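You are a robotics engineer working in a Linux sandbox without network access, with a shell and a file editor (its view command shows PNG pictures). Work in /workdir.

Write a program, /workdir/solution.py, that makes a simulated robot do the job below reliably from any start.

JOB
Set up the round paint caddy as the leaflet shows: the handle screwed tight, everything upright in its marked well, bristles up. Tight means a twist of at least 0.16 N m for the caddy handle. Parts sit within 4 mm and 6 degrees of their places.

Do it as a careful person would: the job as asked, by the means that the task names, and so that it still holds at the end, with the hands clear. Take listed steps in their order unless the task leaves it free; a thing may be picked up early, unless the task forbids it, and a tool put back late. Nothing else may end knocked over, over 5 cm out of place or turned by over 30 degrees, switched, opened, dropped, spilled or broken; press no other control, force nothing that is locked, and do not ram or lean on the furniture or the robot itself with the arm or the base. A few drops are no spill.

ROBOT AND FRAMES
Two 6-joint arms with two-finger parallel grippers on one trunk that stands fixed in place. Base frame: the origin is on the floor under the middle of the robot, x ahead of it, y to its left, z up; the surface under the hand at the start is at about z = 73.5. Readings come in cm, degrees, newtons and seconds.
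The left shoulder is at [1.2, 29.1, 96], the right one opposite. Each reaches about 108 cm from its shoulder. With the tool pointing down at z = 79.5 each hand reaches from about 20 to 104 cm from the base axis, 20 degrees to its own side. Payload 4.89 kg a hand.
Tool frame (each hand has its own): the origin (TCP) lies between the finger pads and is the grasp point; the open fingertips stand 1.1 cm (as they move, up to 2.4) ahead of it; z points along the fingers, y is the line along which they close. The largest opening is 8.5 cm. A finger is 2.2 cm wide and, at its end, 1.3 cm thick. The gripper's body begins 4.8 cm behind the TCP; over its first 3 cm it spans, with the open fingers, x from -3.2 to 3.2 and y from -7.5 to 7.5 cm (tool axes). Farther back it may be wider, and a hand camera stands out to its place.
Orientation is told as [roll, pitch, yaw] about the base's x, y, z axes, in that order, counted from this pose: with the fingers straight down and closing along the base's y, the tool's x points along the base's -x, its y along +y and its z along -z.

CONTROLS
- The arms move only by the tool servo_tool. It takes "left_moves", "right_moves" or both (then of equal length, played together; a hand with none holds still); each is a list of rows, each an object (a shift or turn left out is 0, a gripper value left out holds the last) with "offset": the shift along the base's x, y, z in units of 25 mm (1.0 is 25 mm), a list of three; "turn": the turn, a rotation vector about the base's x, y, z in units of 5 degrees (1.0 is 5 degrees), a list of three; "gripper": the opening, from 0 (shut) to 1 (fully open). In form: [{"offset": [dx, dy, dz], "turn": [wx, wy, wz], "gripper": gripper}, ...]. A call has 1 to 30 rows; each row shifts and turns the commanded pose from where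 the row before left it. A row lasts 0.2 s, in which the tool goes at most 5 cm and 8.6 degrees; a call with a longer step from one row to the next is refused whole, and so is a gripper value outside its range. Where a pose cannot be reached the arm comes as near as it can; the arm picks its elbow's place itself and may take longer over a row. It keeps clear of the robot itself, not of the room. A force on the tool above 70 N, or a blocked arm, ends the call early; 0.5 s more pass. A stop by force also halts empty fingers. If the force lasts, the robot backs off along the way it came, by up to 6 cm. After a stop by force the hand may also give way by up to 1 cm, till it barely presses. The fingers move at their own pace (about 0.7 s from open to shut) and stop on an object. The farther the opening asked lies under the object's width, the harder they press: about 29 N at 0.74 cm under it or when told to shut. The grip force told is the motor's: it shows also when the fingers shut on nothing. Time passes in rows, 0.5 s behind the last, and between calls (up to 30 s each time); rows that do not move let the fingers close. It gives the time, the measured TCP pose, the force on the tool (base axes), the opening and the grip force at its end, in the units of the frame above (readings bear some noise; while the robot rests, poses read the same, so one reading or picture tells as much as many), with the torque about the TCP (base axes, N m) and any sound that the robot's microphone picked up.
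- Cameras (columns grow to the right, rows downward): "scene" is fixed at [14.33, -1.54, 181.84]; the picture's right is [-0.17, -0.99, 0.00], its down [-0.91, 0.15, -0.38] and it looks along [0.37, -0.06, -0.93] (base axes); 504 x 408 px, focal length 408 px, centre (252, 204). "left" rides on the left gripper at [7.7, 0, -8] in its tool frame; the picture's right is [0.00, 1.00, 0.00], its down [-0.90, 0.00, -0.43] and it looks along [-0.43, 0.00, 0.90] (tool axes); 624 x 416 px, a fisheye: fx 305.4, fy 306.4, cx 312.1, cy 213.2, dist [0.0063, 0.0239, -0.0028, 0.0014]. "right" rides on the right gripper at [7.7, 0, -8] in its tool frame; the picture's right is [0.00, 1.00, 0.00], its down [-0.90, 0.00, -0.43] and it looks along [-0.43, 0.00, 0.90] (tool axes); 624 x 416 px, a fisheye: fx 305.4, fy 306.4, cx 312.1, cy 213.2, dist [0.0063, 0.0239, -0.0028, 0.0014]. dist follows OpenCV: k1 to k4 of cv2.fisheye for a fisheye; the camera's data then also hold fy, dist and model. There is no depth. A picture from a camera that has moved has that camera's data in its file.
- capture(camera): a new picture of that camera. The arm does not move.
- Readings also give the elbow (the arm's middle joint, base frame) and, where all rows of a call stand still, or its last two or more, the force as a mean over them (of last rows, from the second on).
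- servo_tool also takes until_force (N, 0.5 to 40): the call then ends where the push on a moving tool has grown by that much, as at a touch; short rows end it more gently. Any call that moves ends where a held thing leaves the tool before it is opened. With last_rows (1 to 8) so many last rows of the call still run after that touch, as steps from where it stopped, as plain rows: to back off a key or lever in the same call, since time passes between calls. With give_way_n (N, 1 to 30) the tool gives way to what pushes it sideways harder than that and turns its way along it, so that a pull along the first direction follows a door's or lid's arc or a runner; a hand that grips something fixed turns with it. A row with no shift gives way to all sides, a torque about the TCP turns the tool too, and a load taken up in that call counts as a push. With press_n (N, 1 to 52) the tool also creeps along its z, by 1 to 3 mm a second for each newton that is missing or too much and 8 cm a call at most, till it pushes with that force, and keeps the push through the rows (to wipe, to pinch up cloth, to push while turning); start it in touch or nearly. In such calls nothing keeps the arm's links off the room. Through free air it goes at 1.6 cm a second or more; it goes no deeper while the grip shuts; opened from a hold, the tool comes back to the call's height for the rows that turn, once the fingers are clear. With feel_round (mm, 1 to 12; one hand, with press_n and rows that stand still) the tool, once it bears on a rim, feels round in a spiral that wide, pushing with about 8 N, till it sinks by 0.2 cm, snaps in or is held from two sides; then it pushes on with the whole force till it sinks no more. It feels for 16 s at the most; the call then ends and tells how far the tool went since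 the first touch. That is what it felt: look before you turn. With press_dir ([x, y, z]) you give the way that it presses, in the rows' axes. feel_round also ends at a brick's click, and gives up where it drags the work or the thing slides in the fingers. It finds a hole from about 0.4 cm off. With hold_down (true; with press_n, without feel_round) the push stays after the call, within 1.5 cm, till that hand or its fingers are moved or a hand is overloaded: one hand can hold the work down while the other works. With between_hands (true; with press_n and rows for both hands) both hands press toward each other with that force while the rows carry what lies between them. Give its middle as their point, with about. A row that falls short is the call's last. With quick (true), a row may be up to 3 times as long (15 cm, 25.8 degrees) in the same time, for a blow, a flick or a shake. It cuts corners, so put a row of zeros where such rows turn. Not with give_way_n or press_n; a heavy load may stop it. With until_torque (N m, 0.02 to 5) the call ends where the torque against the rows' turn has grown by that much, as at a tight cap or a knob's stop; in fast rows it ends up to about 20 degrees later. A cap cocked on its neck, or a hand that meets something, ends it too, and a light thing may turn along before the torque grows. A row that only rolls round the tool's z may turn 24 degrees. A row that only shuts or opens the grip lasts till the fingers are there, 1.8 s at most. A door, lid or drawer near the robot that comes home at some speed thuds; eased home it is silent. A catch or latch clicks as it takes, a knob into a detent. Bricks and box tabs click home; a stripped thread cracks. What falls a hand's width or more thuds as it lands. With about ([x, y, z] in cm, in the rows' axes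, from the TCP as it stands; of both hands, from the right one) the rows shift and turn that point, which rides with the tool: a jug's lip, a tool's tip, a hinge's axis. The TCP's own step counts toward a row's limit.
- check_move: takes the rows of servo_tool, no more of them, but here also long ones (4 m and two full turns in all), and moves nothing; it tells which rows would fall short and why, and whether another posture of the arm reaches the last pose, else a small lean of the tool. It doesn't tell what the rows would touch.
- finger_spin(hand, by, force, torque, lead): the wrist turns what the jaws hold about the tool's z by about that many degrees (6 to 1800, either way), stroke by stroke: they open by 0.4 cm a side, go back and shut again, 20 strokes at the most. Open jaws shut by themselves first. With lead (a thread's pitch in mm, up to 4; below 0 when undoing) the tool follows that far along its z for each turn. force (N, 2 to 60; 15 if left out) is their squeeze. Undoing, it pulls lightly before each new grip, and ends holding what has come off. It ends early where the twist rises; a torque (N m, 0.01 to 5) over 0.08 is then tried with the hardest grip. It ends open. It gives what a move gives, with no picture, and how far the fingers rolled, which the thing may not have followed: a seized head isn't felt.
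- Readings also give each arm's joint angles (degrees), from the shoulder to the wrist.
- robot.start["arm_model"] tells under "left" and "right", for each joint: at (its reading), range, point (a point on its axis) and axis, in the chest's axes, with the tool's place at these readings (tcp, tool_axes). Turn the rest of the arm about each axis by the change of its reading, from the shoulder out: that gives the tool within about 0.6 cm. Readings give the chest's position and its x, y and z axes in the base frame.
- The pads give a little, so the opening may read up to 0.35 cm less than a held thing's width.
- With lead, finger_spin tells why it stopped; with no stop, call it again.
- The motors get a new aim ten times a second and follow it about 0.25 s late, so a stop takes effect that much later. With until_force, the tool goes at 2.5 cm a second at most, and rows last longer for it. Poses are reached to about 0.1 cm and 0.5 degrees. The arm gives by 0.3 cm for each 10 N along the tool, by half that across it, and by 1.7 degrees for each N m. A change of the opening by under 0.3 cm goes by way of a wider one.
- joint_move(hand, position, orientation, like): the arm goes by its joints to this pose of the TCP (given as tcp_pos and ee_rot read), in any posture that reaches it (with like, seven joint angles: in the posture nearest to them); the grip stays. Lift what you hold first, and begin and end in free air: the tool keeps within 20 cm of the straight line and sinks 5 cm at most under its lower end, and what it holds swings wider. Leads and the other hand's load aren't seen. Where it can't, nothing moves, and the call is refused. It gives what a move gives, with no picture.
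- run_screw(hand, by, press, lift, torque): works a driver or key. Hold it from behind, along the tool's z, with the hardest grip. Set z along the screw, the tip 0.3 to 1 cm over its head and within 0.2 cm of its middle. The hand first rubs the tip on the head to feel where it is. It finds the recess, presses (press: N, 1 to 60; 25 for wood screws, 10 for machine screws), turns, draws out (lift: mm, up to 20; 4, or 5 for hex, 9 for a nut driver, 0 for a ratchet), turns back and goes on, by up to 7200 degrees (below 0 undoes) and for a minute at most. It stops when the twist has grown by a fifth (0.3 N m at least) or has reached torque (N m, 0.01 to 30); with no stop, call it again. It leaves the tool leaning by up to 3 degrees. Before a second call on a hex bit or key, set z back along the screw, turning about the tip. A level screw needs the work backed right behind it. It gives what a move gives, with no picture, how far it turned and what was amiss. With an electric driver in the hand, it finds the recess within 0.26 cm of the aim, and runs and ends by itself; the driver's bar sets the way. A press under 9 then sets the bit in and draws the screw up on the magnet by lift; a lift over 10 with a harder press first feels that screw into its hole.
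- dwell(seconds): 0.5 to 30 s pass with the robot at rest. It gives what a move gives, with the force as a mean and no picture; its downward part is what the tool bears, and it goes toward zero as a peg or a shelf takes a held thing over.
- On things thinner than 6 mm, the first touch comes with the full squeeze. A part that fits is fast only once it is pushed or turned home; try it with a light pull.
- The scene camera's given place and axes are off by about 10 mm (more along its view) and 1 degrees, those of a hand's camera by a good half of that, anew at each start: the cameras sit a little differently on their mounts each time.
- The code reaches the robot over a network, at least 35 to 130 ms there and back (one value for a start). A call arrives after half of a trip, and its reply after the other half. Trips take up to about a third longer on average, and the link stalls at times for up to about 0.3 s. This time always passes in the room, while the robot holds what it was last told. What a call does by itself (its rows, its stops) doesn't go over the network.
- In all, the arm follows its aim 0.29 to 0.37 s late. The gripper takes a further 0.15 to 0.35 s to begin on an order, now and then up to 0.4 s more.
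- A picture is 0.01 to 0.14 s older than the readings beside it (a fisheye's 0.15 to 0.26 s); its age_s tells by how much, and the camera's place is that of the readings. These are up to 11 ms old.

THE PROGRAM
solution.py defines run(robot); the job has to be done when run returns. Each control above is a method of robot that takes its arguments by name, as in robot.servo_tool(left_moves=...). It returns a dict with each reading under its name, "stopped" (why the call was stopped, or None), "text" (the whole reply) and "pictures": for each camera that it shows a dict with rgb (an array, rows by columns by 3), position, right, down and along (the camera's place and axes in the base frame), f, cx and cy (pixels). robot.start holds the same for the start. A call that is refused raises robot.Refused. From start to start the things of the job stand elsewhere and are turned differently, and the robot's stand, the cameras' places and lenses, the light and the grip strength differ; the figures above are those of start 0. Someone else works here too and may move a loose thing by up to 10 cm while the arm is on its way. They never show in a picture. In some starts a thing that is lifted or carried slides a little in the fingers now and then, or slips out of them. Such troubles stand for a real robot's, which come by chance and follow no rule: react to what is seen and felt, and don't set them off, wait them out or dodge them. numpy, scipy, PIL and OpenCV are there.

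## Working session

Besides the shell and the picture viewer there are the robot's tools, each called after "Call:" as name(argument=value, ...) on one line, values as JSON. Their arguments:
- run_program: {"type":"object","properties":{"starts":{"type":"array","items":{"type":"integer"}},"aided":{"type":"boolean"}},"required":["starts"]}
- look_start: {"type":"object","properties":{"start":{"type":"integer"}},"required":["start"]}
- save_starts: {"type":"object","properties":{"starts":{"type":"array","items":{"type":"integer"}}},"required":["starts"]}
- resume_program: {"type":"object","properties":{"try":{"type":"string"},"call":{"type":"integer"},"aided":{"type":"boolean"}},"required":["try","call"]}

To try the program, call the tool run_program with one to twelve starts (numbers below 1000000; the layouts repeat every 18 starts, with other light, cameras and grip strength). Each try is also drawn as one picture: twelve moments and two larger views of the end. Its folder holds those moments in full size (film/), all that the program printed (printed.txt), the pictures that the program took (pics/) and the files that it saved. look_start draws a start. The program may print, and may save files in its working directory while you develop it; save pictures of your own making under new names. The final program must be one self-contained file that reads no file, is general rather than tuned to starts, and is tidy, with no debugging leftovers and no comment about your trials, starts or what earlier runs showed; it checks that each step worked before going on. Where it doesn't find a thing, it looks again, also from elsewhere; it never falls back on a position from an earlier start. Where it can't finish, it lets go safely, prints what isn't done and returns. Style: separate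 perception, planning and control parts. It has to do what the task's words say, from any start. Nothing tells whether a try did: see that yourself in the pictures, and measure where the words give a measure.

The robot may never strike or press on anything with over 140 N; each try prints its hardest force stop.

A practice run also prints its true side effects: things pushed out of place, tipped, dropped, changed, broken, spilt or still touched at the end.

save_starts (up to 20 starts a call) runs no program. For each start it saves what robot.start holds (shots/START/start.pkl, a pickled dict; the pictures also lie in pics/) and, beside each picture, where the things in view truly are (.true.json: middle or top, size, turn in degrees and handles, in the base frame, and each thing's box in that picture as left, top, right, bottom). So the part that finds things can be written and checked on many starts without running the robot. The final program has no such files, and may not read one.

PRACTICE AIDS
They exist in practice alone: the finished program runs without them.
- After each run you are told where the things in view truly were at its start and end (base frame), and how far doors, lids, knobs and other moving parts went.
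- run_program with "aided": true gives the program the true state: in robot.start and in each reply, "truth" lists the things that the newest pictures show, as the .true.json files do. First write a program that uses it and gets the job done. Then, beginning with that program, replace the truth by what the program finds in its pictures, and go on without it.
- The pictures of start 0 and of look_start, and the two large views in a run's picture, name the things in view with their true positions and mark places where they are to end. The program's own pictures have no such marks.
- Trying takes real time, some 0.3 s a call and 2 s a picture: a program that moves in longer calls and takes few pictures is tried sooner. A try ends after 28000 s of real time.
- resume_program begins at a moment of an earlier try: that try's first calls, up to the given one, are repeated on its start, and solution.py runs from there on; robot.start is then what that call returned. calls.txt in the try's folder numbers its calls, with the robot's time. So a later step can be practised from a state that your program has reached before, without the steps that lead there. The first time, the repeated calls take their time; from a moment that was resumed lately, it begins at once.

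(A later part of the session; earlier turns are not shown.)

View /workdir/v/m_scene0.png

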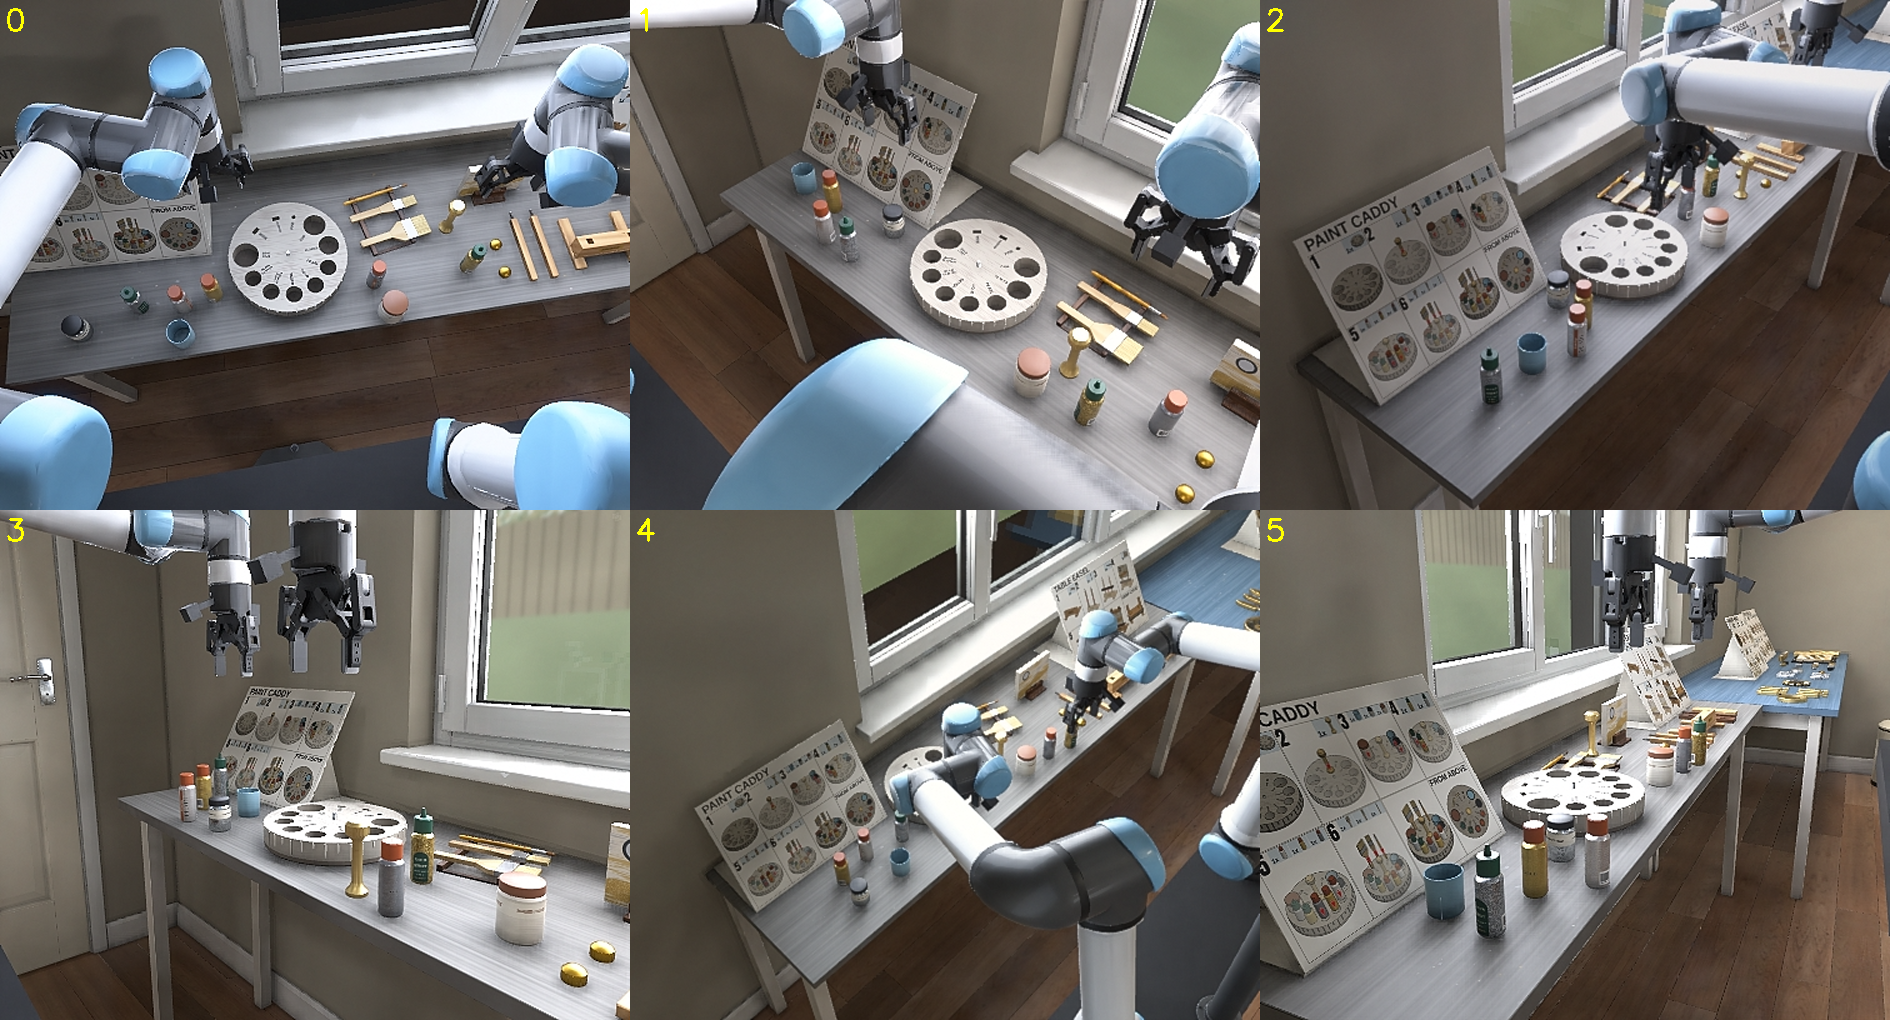

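View /workdir/v/m_scene1.png

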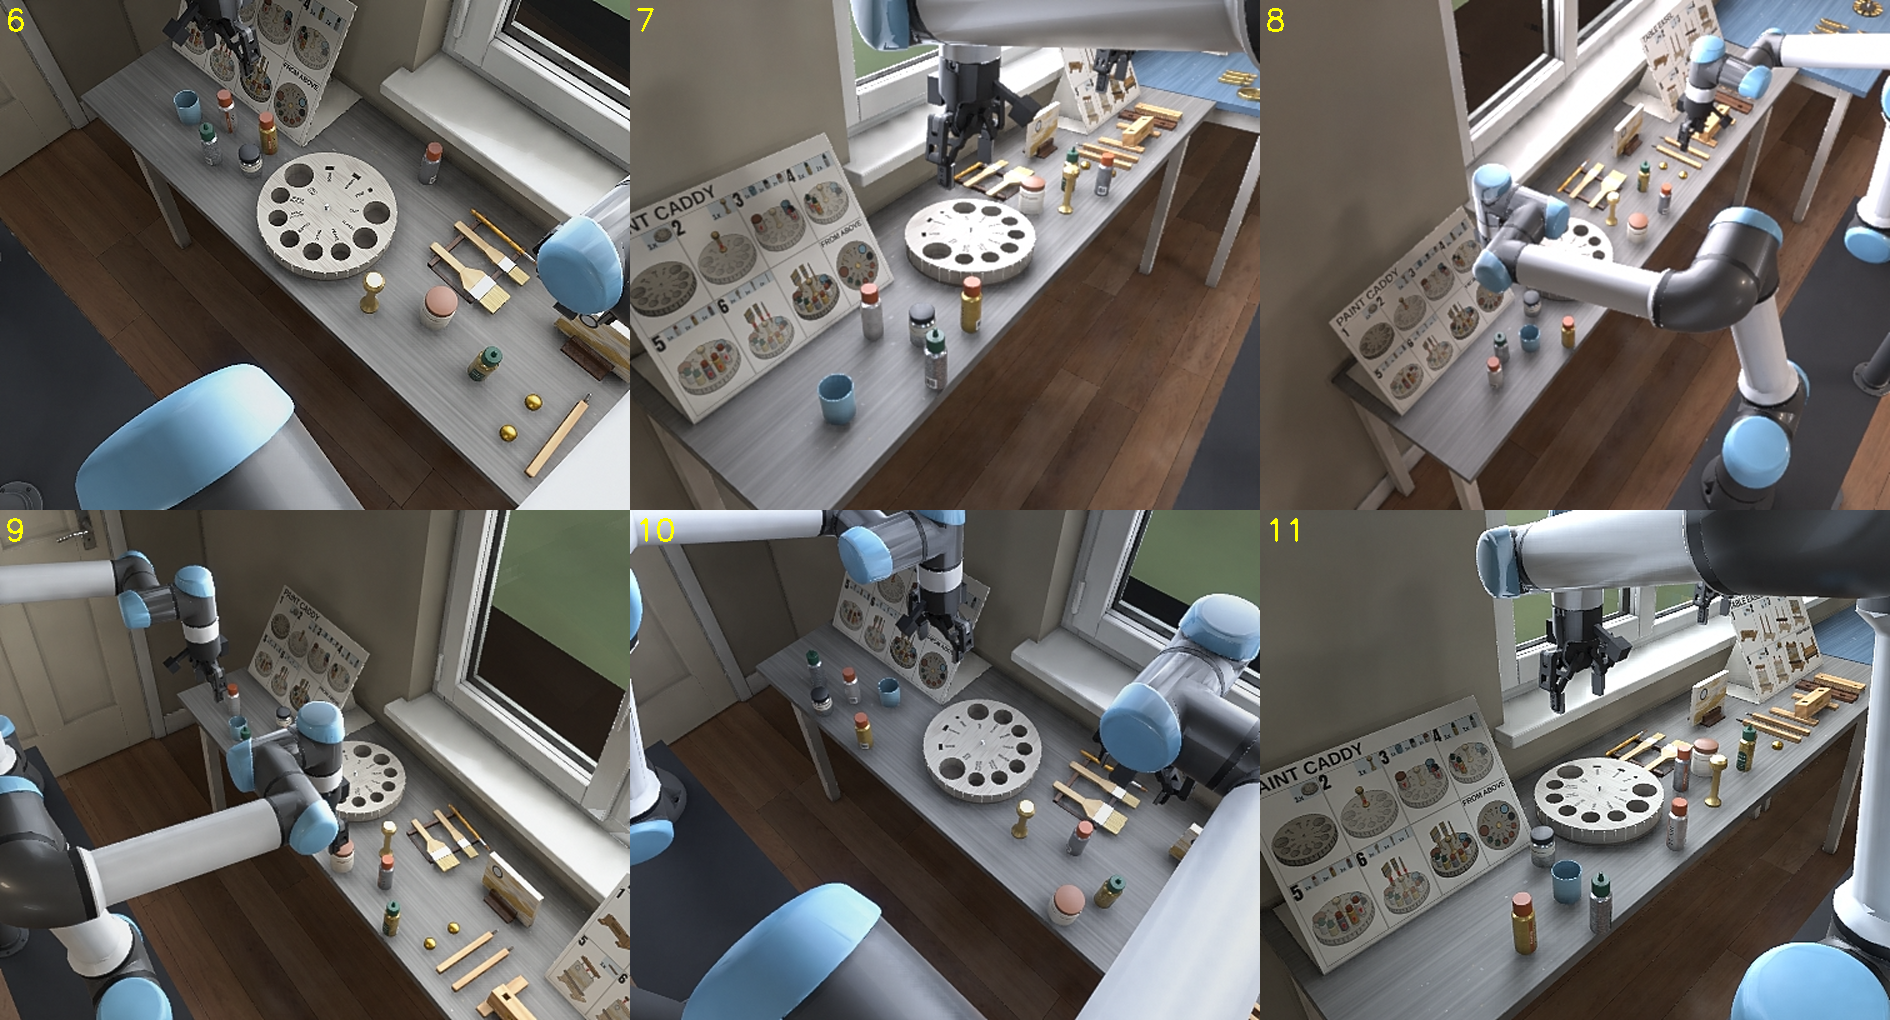

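View /workdir/v/m_scene2.png

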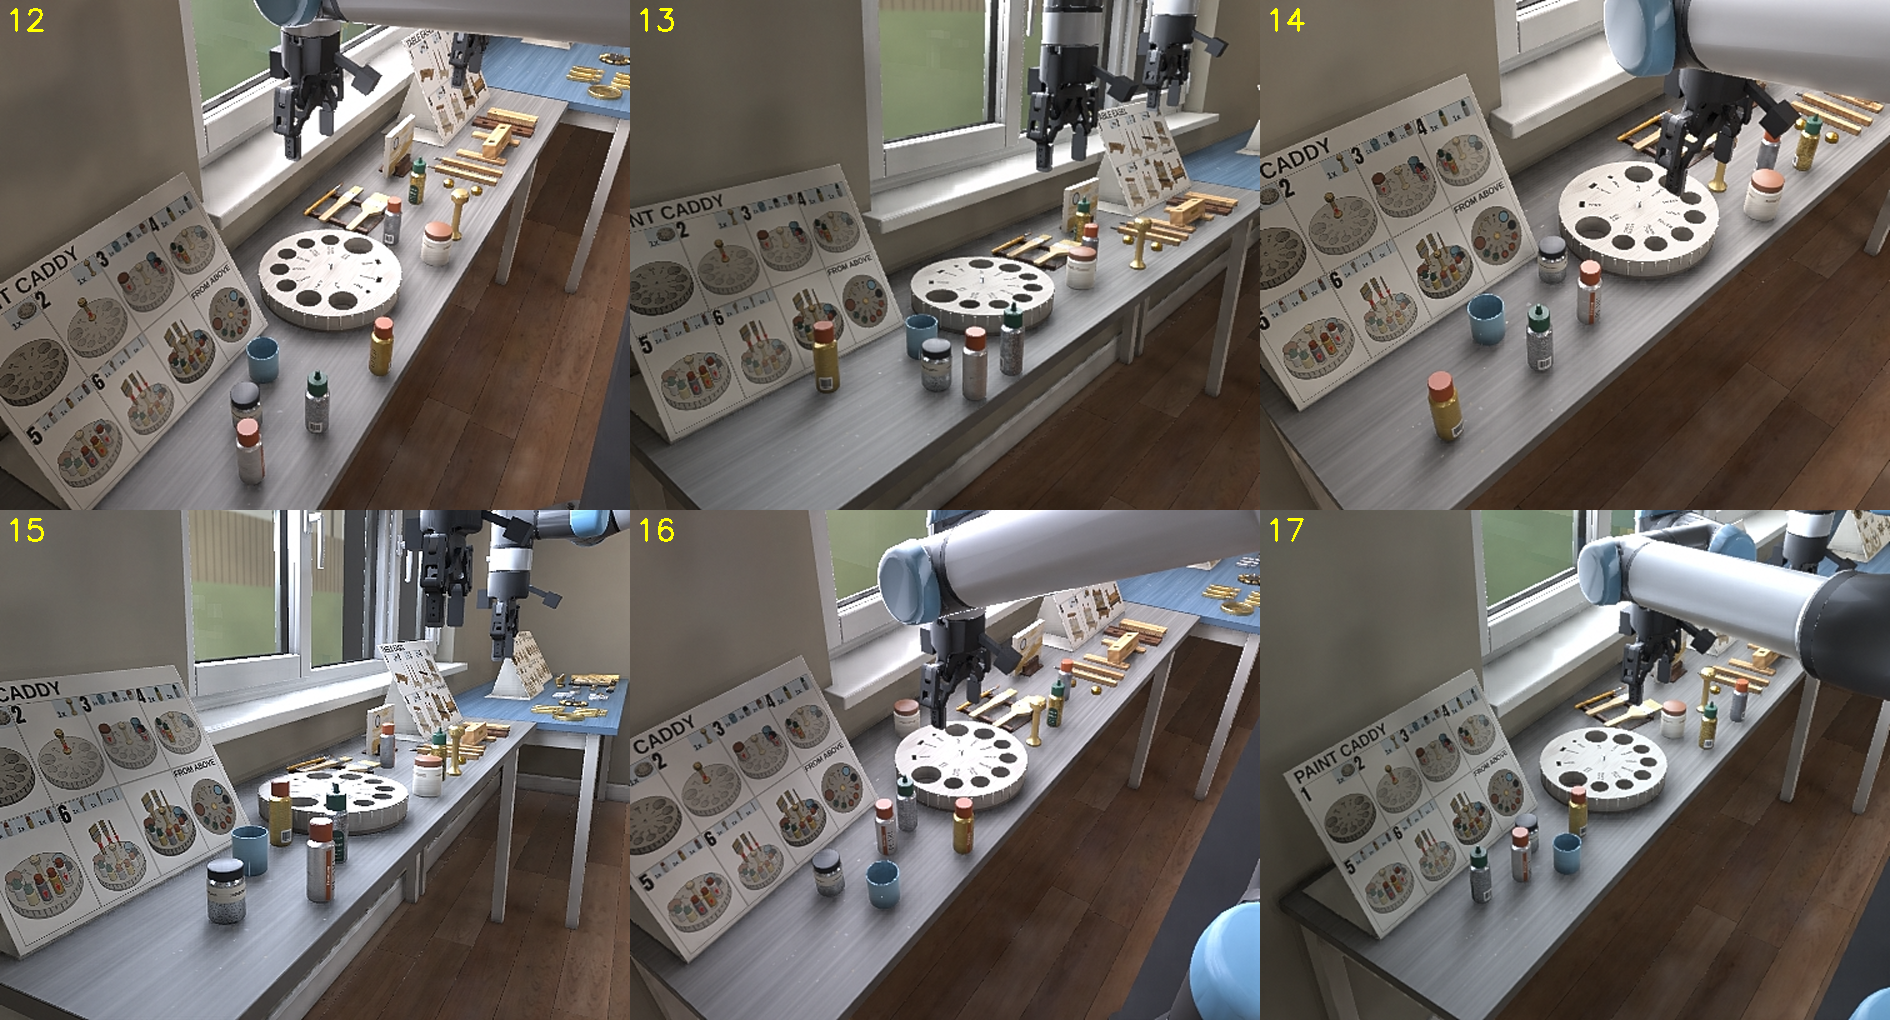

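```bash
cd /workdir; grep -o '{"name": "leaflet[^}]*}' shots/1/pics/*.true.json; grep -oh '{"name": "brush rest[^}]*}' shots/*/pics/*.true.json | head -3;grep -oh '{"name": "picture holder[^}]*}' shots/*/pics/*.true.json | head -1; cat shots/*/pics/*.true.json | grep -o '"name": "[^"]*"' | sort | uniq -c
cat > lib0.py <<'E'
import numpy as np, cv2, pickle, json
from scipy.spatial.transform import Rotation as Rot
R0=np.diag([-1.,1.,-1.])
def rpy(r,p,y): return Rot.from_euler('xyz',[r,p,y],degrees=True).as_matrix()@R0
class A:
    def __init__(s,robot):
        s.r=robot; s.last=robot.start; s.n=0
        s.cmd={h:s.pose(h) for h in('left','right')}
    def pose(s,h): return np.array(s.last[h+'_tcp_pos']),rpy(*s.last[h+'_ee_rot'])
    def rows(s,h,p,R,g=None,step=4.5,turn=8):
        p0,R0_=s.pose(h)
        if R is None:R=R0_
        d=np.array(p,float)-p0; w=Rot.from_matrix(R@R0_.T).as_rotvec(degrees=True)
        n=int(max(1,np.ceil(np.linalg.norm(d)/step),np.ceil(np.linalg.norm(w)/turn)))
        rows=[{'offset':list(d/n/2.5),'turn':list(w/n/5)} for _ in range(n)]
        if g is not None: rows[0]['gripper']=g
        return rows
    def go(s,h,p,R=None,g=None,step=4.5,turn=8,**k):
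        rows=s.rows(h,p,R,g,step,turn)
        while rows:
            s.last=s.r.servo_tool(**{h+'_moves':rows[:30]},**k); rows=rows[30:]
            if s.last['stopped']: print('STOP',s.last['stopped']); break
        print(h,np.round(p,2),'->',s.last[h+'_tcp_pos'],s.last[h+'_ee_rot'],s.last[h+'_wrist_force'],s.last[h+'_opening'],s.last['clock'])
        return s.last
    def grip(s,h,g):
        s.last=s.r.servo_tool(**{h+'_moves':[{'gripper':g}]})
        print('grip',g,s.last[h+'_opening'],s.last[h+'_grasp_force'],s.last['clock'])
    def cap(s,c,name=None):
        s.r.dwell(seconds=0.5)
        r=s.r.capture(camera=c); s.n+=1
        pickle.dump(r,open(f'cap_{name or s.n}.pkl','wb'))
        return r
E
cat lib0.py > solution.py; cat >> solution.py <<'E'
def run(robot):
    a=A(robot)
    print(robot.start.keys()); print(robot.start['truth'])
    a.go('left',[60,33,105])
    r=a.go('left',[70,48,97],rpy(0,-40,0))
    print(r.keys(), r['pictures'].keys()); print(r['text'])
    a.cap('left')
    for y in (56,48,40):
        for z,x in ((93,78),(86,73)):
            a.go('left',[x-3,y,z+3],rpy(0,-35,0)); a.cap('left')
    a.go('left',[65,30,105],rpy(0,0,0))
    a.go('right',[60,-35,105],rpy(0,0,0))
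    a.go('left',[70,10,100],rpy(0,25,0)); r=a.cap('left')
    print(r.keys()); print(r['text'])
    a.go('left',[70,10,92],rpy(0,25,0)); a.cap('left')
    a.go('left',[70,10,90],rpy(0,0,0)); a.cap('left')
    a.go('left',[62,10,84],rpy(0,-30,0)); a.cap('left')
    a.go('left',[60,30,105],rpy(0,0,0))
    a.go('right',[80,-14,95],rpy(0,20,0)); a.cap('right')
    a.go('right',[80,-14,90],rpy(0,0,0)); a.cap('right')
    a.go('right',[62,-18,95],rpy(0,0,0)); a.cap('right')
E
```

```text
shots/1/pics/000_left.true.json:{"name": "leaflet", "centre": [83.1, 48.2, 86.8], "size": [42.0, 19.3, 26.5], "yaw": -90.0, "tilt": 0, "foot_top_z": [73.5, 100.0], "box": [211, 178, 674, 495]}
shots/1/pics/000_right.true.json:{"name": "leaflet", "centre": [83.1, 48.2, 86.8], "size": [42.0, 19.3, 26.5], "yaw": -90.0, "tilt": 0, "foot_top_z": [73.5, 100.0], "box": [526, 196, 674, 393]}
shots/1/pics/000_scene.true.json:{"name": "leaflet", "centre": [83.1, 48.2, 86.8], "size": [42.0, 19.3, 26.5], "yaw": -90.0, "tilt": 0, "foot_top_z": [73.5, 100.0], "box": [138, 30, 282, 184]}
{"name": "brush rest", "centre": [75.4, -15.3, 74.3], "size": [10.7, 16.0, 1.6], "yaw": -93.0, "tilt": 0, "foot_top_z": [73.5, 75.0], "box": [83, 159, 149, 247]}
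{"name": "brush rest", "centre": [75.4, -15.3, 74.3], "size": [10.7, 16.0, 1.6], "yaw": -93.0, "tilt": 0, "foot_top_z": [73.5, 75.0], "box": [294, 212, 361, 293]}
{"name": "brush rest", "centre": [75.4, -15.3, 74.3], "size": [10.7, 16.0, 1.6], "yaw": -93.0, "tilt": 0, "foot_top_z": [73.5, 75.0], "box": [243, 152, 308, 189]}
{"name": "picture holder", "centre": [69.5, -46.5, 75.0], "size": [8.0, 7.0, 3.0], "yaw": -90.0, "tilt": 0, "foot_top_z": [73.5, 76.5], "box": [-9, 211, 29, 244]}
     54 "name": "blue mixing beaker"
     78 "name": "brass knob"
     12 "name": "brush rest"
     54 "name": "caddy handle"
      9 "name": "easel mast"
     54 "name": "fine detail brush"
     18 "name": "leaflet"
     18 "name": "little moon picture"
     54 "name": "narrow chip brush"
      6 "name": "picture holder"
     54 "name": "round paint caddy"
     54 "name": "sealed base coat jar"
     54 "name": "sealed flake pot"
     54 "name": "sealed gold glitter bottle"
     54 "name": "sealed gold metallic bottle"
     54 "name": "sealed pearl metallic bottle"
     54 "name": "sealed silver glitter bottle"
     54 "name": "sealed silver metallic bottle"
     54 "name": "wide chip brush"
```

Call:
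run_program(starts=[1], aided=true)

```text
start 1: the program ran to its end; ended at 45 s after 46 calls; force stops 0; side effects: none; picture: runs/003_start1/film.png
truly, at the start (base frame, cm): round paint caddy middle [70.0, 10.1, 76.3], turned -92.0 degrees; sealed base coat jar middle [57.9, -11.2, 77.2], turned 10.0 degrees; sealed silver glitter bottle middle [57.5, 33.5, 79.3], turned 127.0 degrees; sealed gold glitter bottle middle [59.0, -21.6, 79.3], turned -149.0 degrees; sealed silver metallic bottle middle [65.4, -31.7, 78.6], turned 179.0 degrees; sealed gold metallic bottle middle [65.0, 47.3, 78.6], turned 63.0 degrees; sealed pearl metallic bottle middle [57.5, 41.2, 78.6], turned -107.0 degrees; sealed flake pot middle [68.6, 32.1, 76.8], turned -98.0 degrees; blue mixing beaker middle [65.3, 57.5, 76.3], turned -167.0 degrees; fine detail brush middle [85.6, -14.6, 75.1], turned -2.0 degrees; narrow chip brush middle [81.1, -14.4, 75.1], turned -2.0 degrees; wide chip brush middle [74.3, -14.1, 75.1], turned -2.0 degrees; caddy handle middle [64.8, -14.9, 79.1], turned 82.0 degrees; leaflet middle [83.1, 48.2, 86.8], turned -90.0 degrees; little moon picture middle [79.5, -41.5, 79.8], turned -90.0 degrees; brass knob middle [65.0, -39.5, 74.4], turned 90.0 degrees
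truly, at the end (base frame, cm): round paint caddy middle [70.0, 10.1, 76.3], turned -92.0 degrees; sealed base coat jar middle [57.9, -11.2, 77.2], turned 10.0 degrees; sealed silver glitter bottle middle [57.5, 33.5, 79.3], turned 127.0 degrees; sealed gold glitter bottle middle [59.0, -21.6, 79.3], turned -149.0 degrees; sealed silver metallic bottle middle [65.4, -31.7, 78.6], turned 179.0 degrees; sealed gold metallic bottle middle [65.0, 47.3, 78.6], turned 63.0 degrees; sealed pearl metallic bottle middle [57.5, 41.2, 78.6], turned -107.0 degrees; sealed flake pot middle [68.6, 32.1, 76.8], turned -98.0 degrees; blue mixing beaker middle [65.3, 57.5, 76.3], turned -167.0 degrees; fine detail brush middle [85.6, -14.6, 75.1], turned -2.0 degrees; narrow chip brush middle [81.1, -14.4, 75.1], turned -2.0 degrees; wide chip brush middle [74.3, -14.1, 75.1], turned -2.0 degrees; caddy handle middle [64.8, -14.9, 79.1], turned 82.0 degrees; brush rest middle [79.2, -13.3, 74.3], turned -92.0 degrees; brass knob middle [65.0, -39.5, 74.4], turned 90.0 degrees; brass knob middle [58.0, -39.5, 74.4], turned 90.0 degrees
w', 'right_tcp_pos', 'right_ee_rot', 'right_wrist_force', 'right_ft_torque', 'right_opening', 'right_grasp_force', 'right_joint angles', 'right_elbow', "left joints allow a turn about the tool's z of", 'chest position', 'chest axes', 'truth', 'pictures']) dict_keys([])
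clock: 3.1
left_tcp_pos: [69.97, 47.88, 97.29]
left_ee_rot: [-0.1, -39.6, -0.2]
left_wrist_force: [0.3, 0.8, -0.6]
left_ft_torque: [-0.03, 0.01, 0.0]
left_opening: 8.49
left_grasp_force: 0.2
left_joint angles: [-22.9, 14.8, 0.0, 119.1, 171.2, 75.4, -18.2]
left_elbow: [16.33, 45.74, 136.93]
right_tcp_pos: [64.37, -23.52, 107.75]
right_ee_rot: [0.0, 0.0, 0.0]
right_wrist_force: [0.0, 0.8, 0.0]
right_ft_torque: [-0.02, -0.01, 0.0]
right_opening: 8.52
right_grasp_force: 0.0
right_joint angles: [4.9, 14.8, 0.0, 82.8, 97.6, 90.0, 4.9]
right_elbow: [16.56, -40.66, 136.97]
left joints allow a turn about the tool's z of: [150.0, -190.0]
chest position: [0.02, -0.01, 95.99]
chest axes: [[1.0, 0.0001, -0.0001], [-0.0001, 1.0, -0.0001], [0.0001, 0.0001, 1.0]]
left [75 56 96] -> [75.23, 56.16, 95.9] [0.1, -35.3, 0.0] [0.2, 0.0, 0.8] 8.49 5.7
left [70 56 89] -> [70.05, 55.87, 89.05] [-0.1, -35.2, 0.2] [0.9, 0.2, -0.3] 8.49 8.1
left [75 48 96] -> [75.02, 48.01, 95.98] [0.2, -34.6, 0.1] [0.0, -0.3, 0.3] 8.49 10.7
left [70 48 89] -> [69.85, 48.04, 88.91] [-0.3, -35.1, -0.2] [0.4, -0.7, -0.2] 8.49 13.0
left [75 40 96] -> [75.0, 39.9, 96.12] [0.6, -35.0, -0.1] [0.8, 1.0, 0.2] 8.49 15.6
left [70 40 89] -> [70.01, 40.13, 89.03] [-0.4, -35.2, 0.3] [-0.6, -0.3, 0.0] 8.49 18.0
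left [ 65  30 105] -> [64.81, 29.85, 104.87] [0.0, 0.1, 0.1] [0.1, 0.2, -1.6] 8.49 21.1
right [ 60 -35 105] -> [60.09, -34.92, 105.1] [0.2, -0.1, 0.0] [0.0, -0.4, 0.0] 8.52 22.4
left [ 70  10 100] -> [70.11, 10.08, 100.28] [0.0, 24.9, -0.1] [-0.4, 0.5, -0.1] 8.49 24.4
dict_keys(['stopped', 'text', 'taken', 'truth', 'pictures'])
taken
left [70 10 92] -> [69.93, 9.98, 91.98] [0.0, 25.0, -0.1] [-0.4, -0.2, -0.1] 8.49 26.8
left [70 10 90] -> [70.1, 10.08, 89.84] [-0.3, 0.1, -0.1] [-0.3, 0.5, -0.7] 8.49 29.6
left [62 10 84] -> [62.0, 9.98, 84.03] [0.0, -29.9, 0.2] [-0.5, -0.3, -0.4] 8.49 32.4
left [ 60  30 105] -> [59.95, 30.14, 105.19] [0.0, -0.5, 0.0] [-0.4, 1.4, -0.1] 8.49 35.7
right [ 80 -14  95] -> [79.85, -14.05, 94.82] [-0.1, 20.1, 0.0] [0.1, 0.4, 0.5] 8.52 37.9
right [ 80 -14  90] -> [79.99, -14.05, 90.14] [0.2, 0.2, 0.2] [0.6, -0.9, -0.6] 8.52 40.5
right [ 62 -18  95] -> [61.89, -18.05, 94.81] [-0.1, -0.4, -0.3] [0.1, 1.2, 0.5] 8.52 43.4
```

```bash
cd /workdir; ls -R runs/003_start1 | head -90; cat runs/003_start1/printed.txt | head -5 | cut -c1-3000; cat runs/003_start1/calls.txt | head -8 | cut -c1-300
```

```text
runs/003_start1:
calls.txt
cap_1.pkl
cap_10.pkl
cap_11.pkl
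cap_12.pkl
cap_13.pkl
cap_14.pkl
cap_2.pkl
cap_3.pkl
cap_4.pkl
cap_5.pkl
cap_6.pkl
cap_7.pkl
cap_8.pkl
cap_9.pkl
film
film.png
pics
printed.txt
solution.py

runs/003_start1/film:
00_0s.png
01_6s.png
02_6s.png
03_12s.png
04_18s.png
05_24s.png
06_24s.png
07_30s.png
08_36s.png
09_42s.png
10_42s.png
11_45s.png

runs/003_start1/pics:
000_left.json
000_left.png
000_right.json
000_right.png
000_scene.json
000_scene.png
004_left.json
004_left.png
008_left.json
008_left.png
011_left.json
011_left.png
015_left.json
015_left.png
018_left.json
018_left.png
021_left.json
021_left.png
025_left.json
025_left.png
031_left.json
031_left.png
034_left.json
034_left.png
038_left.json
038_left.png
041_left.json
041_left.png
046_right.json
046_right.png
050_right.json
050_right.png
053_right.json
053_right.png
dict_keys(['stopped', 'text', 'clock', 'left_tcp_pos', 'left_ee_rot', 'left_wrist_force', 'left_ft_torque', 'left_opening', 'left_grasp_force', 'left_joint angles', 'left_elbow', 'right_tcp_pos', 'right_ee_rot', 'right_wrist_force', 'right_ft_torque', 'right_opening', 'right_grasp_force', 'right_joint angles', 'right_elbow', 'chest position', 'chest axes', 'truth', 'pictures', 'arm_model'])
[{'name': 'round paint caddy', 'centre': [70.0, 10.1, 76.3], 'size': [26.4, 26.4, 5.7], 'yaw': -92.0, 'tilt': 0, 'foot_top_z': [73.5, 79.2]}, {'name': 'sealed base coat jar', 'centre': [57.9, -11.2, 77.2], 'size': [5.6, 5.6, 7.4], 'yaw': 10.0, 'tilt': 0, 'foot_top_z': [73.5, 80.9]}, {'name': 'sealed silver glitter bottle', 'centre': [57.5, 33.5, 79.3], 'size': [3.5, 3.5, 11.6], 'yaw': 127.0, 'tilt': 0, 'foot_top_z': [73.5, 85.1]}, {'name': 'sealed gold glitter bottle', 'centre': [59.0, -21.6, 79.3], 'size': [3.5, 3.5, 11.6], 'yaw': -149.0, 'tilt': 0, 'foot_top_z': [73.5, 85.1]}, {'name': 'sealed silver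 metallic bottle', 'centre': [65.4, -31.7, 78.6], 'size': [3.5, 3.5, 10.2], 'yaw': 179.0, 'tilt': 0, 'foot_top_z': [73.5, 83.7]}, {'name': 'sealed gold metallic bottle', 'centre': [65.0, 47.3, 78.6], 'size': [3.5, 3.5, 10.2], 'yaw': 63.0, 'tilt': 0, 'foot_top_z': [73.5, 83.7]}, {'name': 'sealed pearl metallic bottle', 'centre': [57.5, 41.2, 78.6], 'size': [3.5, 3.5, 10.2], 'yaw': -107.0, 'tilt': 0, 'foot_top_z': [73.5, 83.7]}, {'name': 'sealed flake pot', 'centre': [68.6, 32.1, 76.8], 'size': [4.4, 4.4, 6.6], 'yaw': -98.0, 'tilt': 0, 'foot_top_z': [73.5, 80.1]}, {'name': 'blue mixing beaker', 'centre': [65.3, 57.5, 76.3], 'size': [5.0, 5.0, 5.6], 'yaw': -167.0, 'tilt': 0, 'foot_top_z': [73.5, 79.1]}, {'name': 'fine detail brush', 'centre': [85.6, -14.6, 75.1], 'size': [0.8, 0.8, 16.8], 'yaw': -2.0, 'tilt': 90, 'foot_top_z': [74.7, 75.5]}, {'name': 'narrow chip brush', 'centre': [81.1, -14.4, 75.1], 'size': [2.6, 0.9, 16.8], 'yaw': -2.0, 'tilt': 90, 'foot_top_z': [74.6, 75.6]}, {'name': 'wide chip brush', 'centre': [74.3, -14.1, 75.1], 'size': [5.1, 0.9, 16.8], 'yaw': -2.0, 'tilt': 90, 'foot_top_z': [74.6, 75.6]}, {'name': 'caddy handle', 'centre': [64.8, -14.9, 79.1], 'size': [3.6, 3.6, 11.2], 'yaw': 82.0, 'tilt': 0, 'foot_top_z': [73.5, 84.7]}, {'name': 'leaflet', 'centre': [83.1, 48.2, 86.8], 'size': [42.0, 19.3, 26.5], 'yaw': -90.0, 'tilt': 0, 'foot_top_z': [73.5, 100.0]}, {'name': 'little moon picture', 'centre': [79.5, -41.5, 79.8], 'size': [15.0, 1.5, 11.0], 'yaw': -90.0, 'tilt': 0, 'foot_top_z': [74.3, 85.3]}, {'name': 'brass knob', 'centre': [65.0, -39.5, 74.4], 'size': [2.6, 2.6, 1.8], 'yaw': 90.0, 'tilt': 0, 'foot_top_z': [73.5, 75.3]}]
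left [ 60  33 105] -> [59.97, 33.01, 104.82] [0.0, -0.2, 0.0] [-0.2, -0.1, -0.7] 8.49 1.4
left [70 48 97] -> [69.97, 47.88, 97.29] [-0.1, -39.6, -0.2] [0.3, 0.8, -0.6] 8.49 3.1
dict_keys(['stopped', 'text', 'clock', 'left_tcp_pos', 'left_ee_rot', 'left_wrist_force', 'left_ft_torque', 'left_opening', 'left_grasp_force', 'left_joint angles', 'left_elbow', 'right_tcp_pos', 'right_ee_rot', 'right_wrist_force', 'right_ft_torque', 'right_opening', 'right_grasp_force', 'right_joint angles', 'right_elbow', "left joints allow a turn about the tool's z of", 'chest position', 'chest axes', 'truth', 'pictures']) dict_keys([])
1 1.4 s servo_tool
2 3.1 s servo_tool
3 4.2 s dwell
4 4.3 s capture
5 5.7 s servo_tool
6 6.8 s dwell
7 6.9 s capture
8 8.1 s servo_tool
```

```bash
cd /workdir; cat > vz.py <<'E'
import pickle,numpy as np,cv2,json,sys
def load(path):
    d=json.load(open(path.replace('.png','.json')))
    d={k:(np.array(v) if isinstance(v,list) else v) for k,v in d.items()}
    d['rgb']=cv2.imread(path)[...,::-1].copy(); return d
def project(c,P):
    P=np.asarray(P,float); D=P-c['position']
    x=D@c['right'];y=D@c['down'];z=D@c['along']
    if c.get('model')=='fisheye':
        r=np.hypot(x,y)+1e-9; t=np.arctan2(r,z); k=c['dist']; t2=t*t
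        td=t*(1+t2*(k[0]+t2*(k[1]+t2*(k[2]+t2*k[3]))))
        return np.stack([c['cx']+c['f']*td*x/r,c['cy']+c['fy']*td*y/r],-1)
    return np.stack([c['cx']+c['f']*x/z,c['cy']+c['f']*y/z],-1)
def rect(c,o,u,v,w,h,res):
    a,b=np.meshgrid(np.arange(-w/2,w/2,res),np.arange(-h/2,h/2,res))
    P=np.array(o)+a[...,None]*np.array(u)+b[...,None]*np.array(v)
    m=project(c,P).astype(np.float32)
    return cv2.remap(c['rgb'],m[...,0],m[...,1],cv2.INTER_CUBIC)
def save(p,im): cv2.imwrite(p,np.ascontiguousarray(im[...,::-1]))
def grid(ims,n):
    h=max(i.shape[0] for i in ims);w=max(i.shape[1] for i in ims)
    ims=[np.pad(i,((0,h-i.shape[0]),(0,w-i.shape[1]),(0,0))) for i in ims]
    while len(ims)%n: ims.append(np.zeros_like(ims[0]))
    return np.vstack([np.hstack(ims[i:i+n]) for i in range(0,len(ims),n)])
if __name__=='__main__':
    out=sys.argv[1];n=int(sys.argv[2]);s=float(sys.argv[3])
    ims=[]
    for f in sys.argv[4:]:
        im=cv2.imread(f)[...,::-1]
        if 'left' in f or 'right' in f: im=im[::-1,::-1]
        im=cv2.resize(np.ascontiguousarray(im),None,fx=s,fy=s,interpolation=cv2.INTER_CUBIC if s>1 else cv2.INTER_AREA)
        cv2.putText(im,f.split('/')[-1][:-4],(4,16),0,0.5,(255,255,0),1)
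        ims.append(im)
    save(out,grid(ims,n))
E
cd runs/003_start1/pics; python3 ../../../vz.py ../../../v/a.png 2 1.5 008_left.png 015_left.png 011_left.png 018_left.png;  python3 ../../../vz.py ../../../v/b.png 2 1.5 021_left.png 025_left.png 031_left.png 034_left.png; python3 ../../../vz.py ../../../v/c.png 2 1.5 041_left.png 046_right.png 050_right.png 053_right.png
```

```text
(no output)
```

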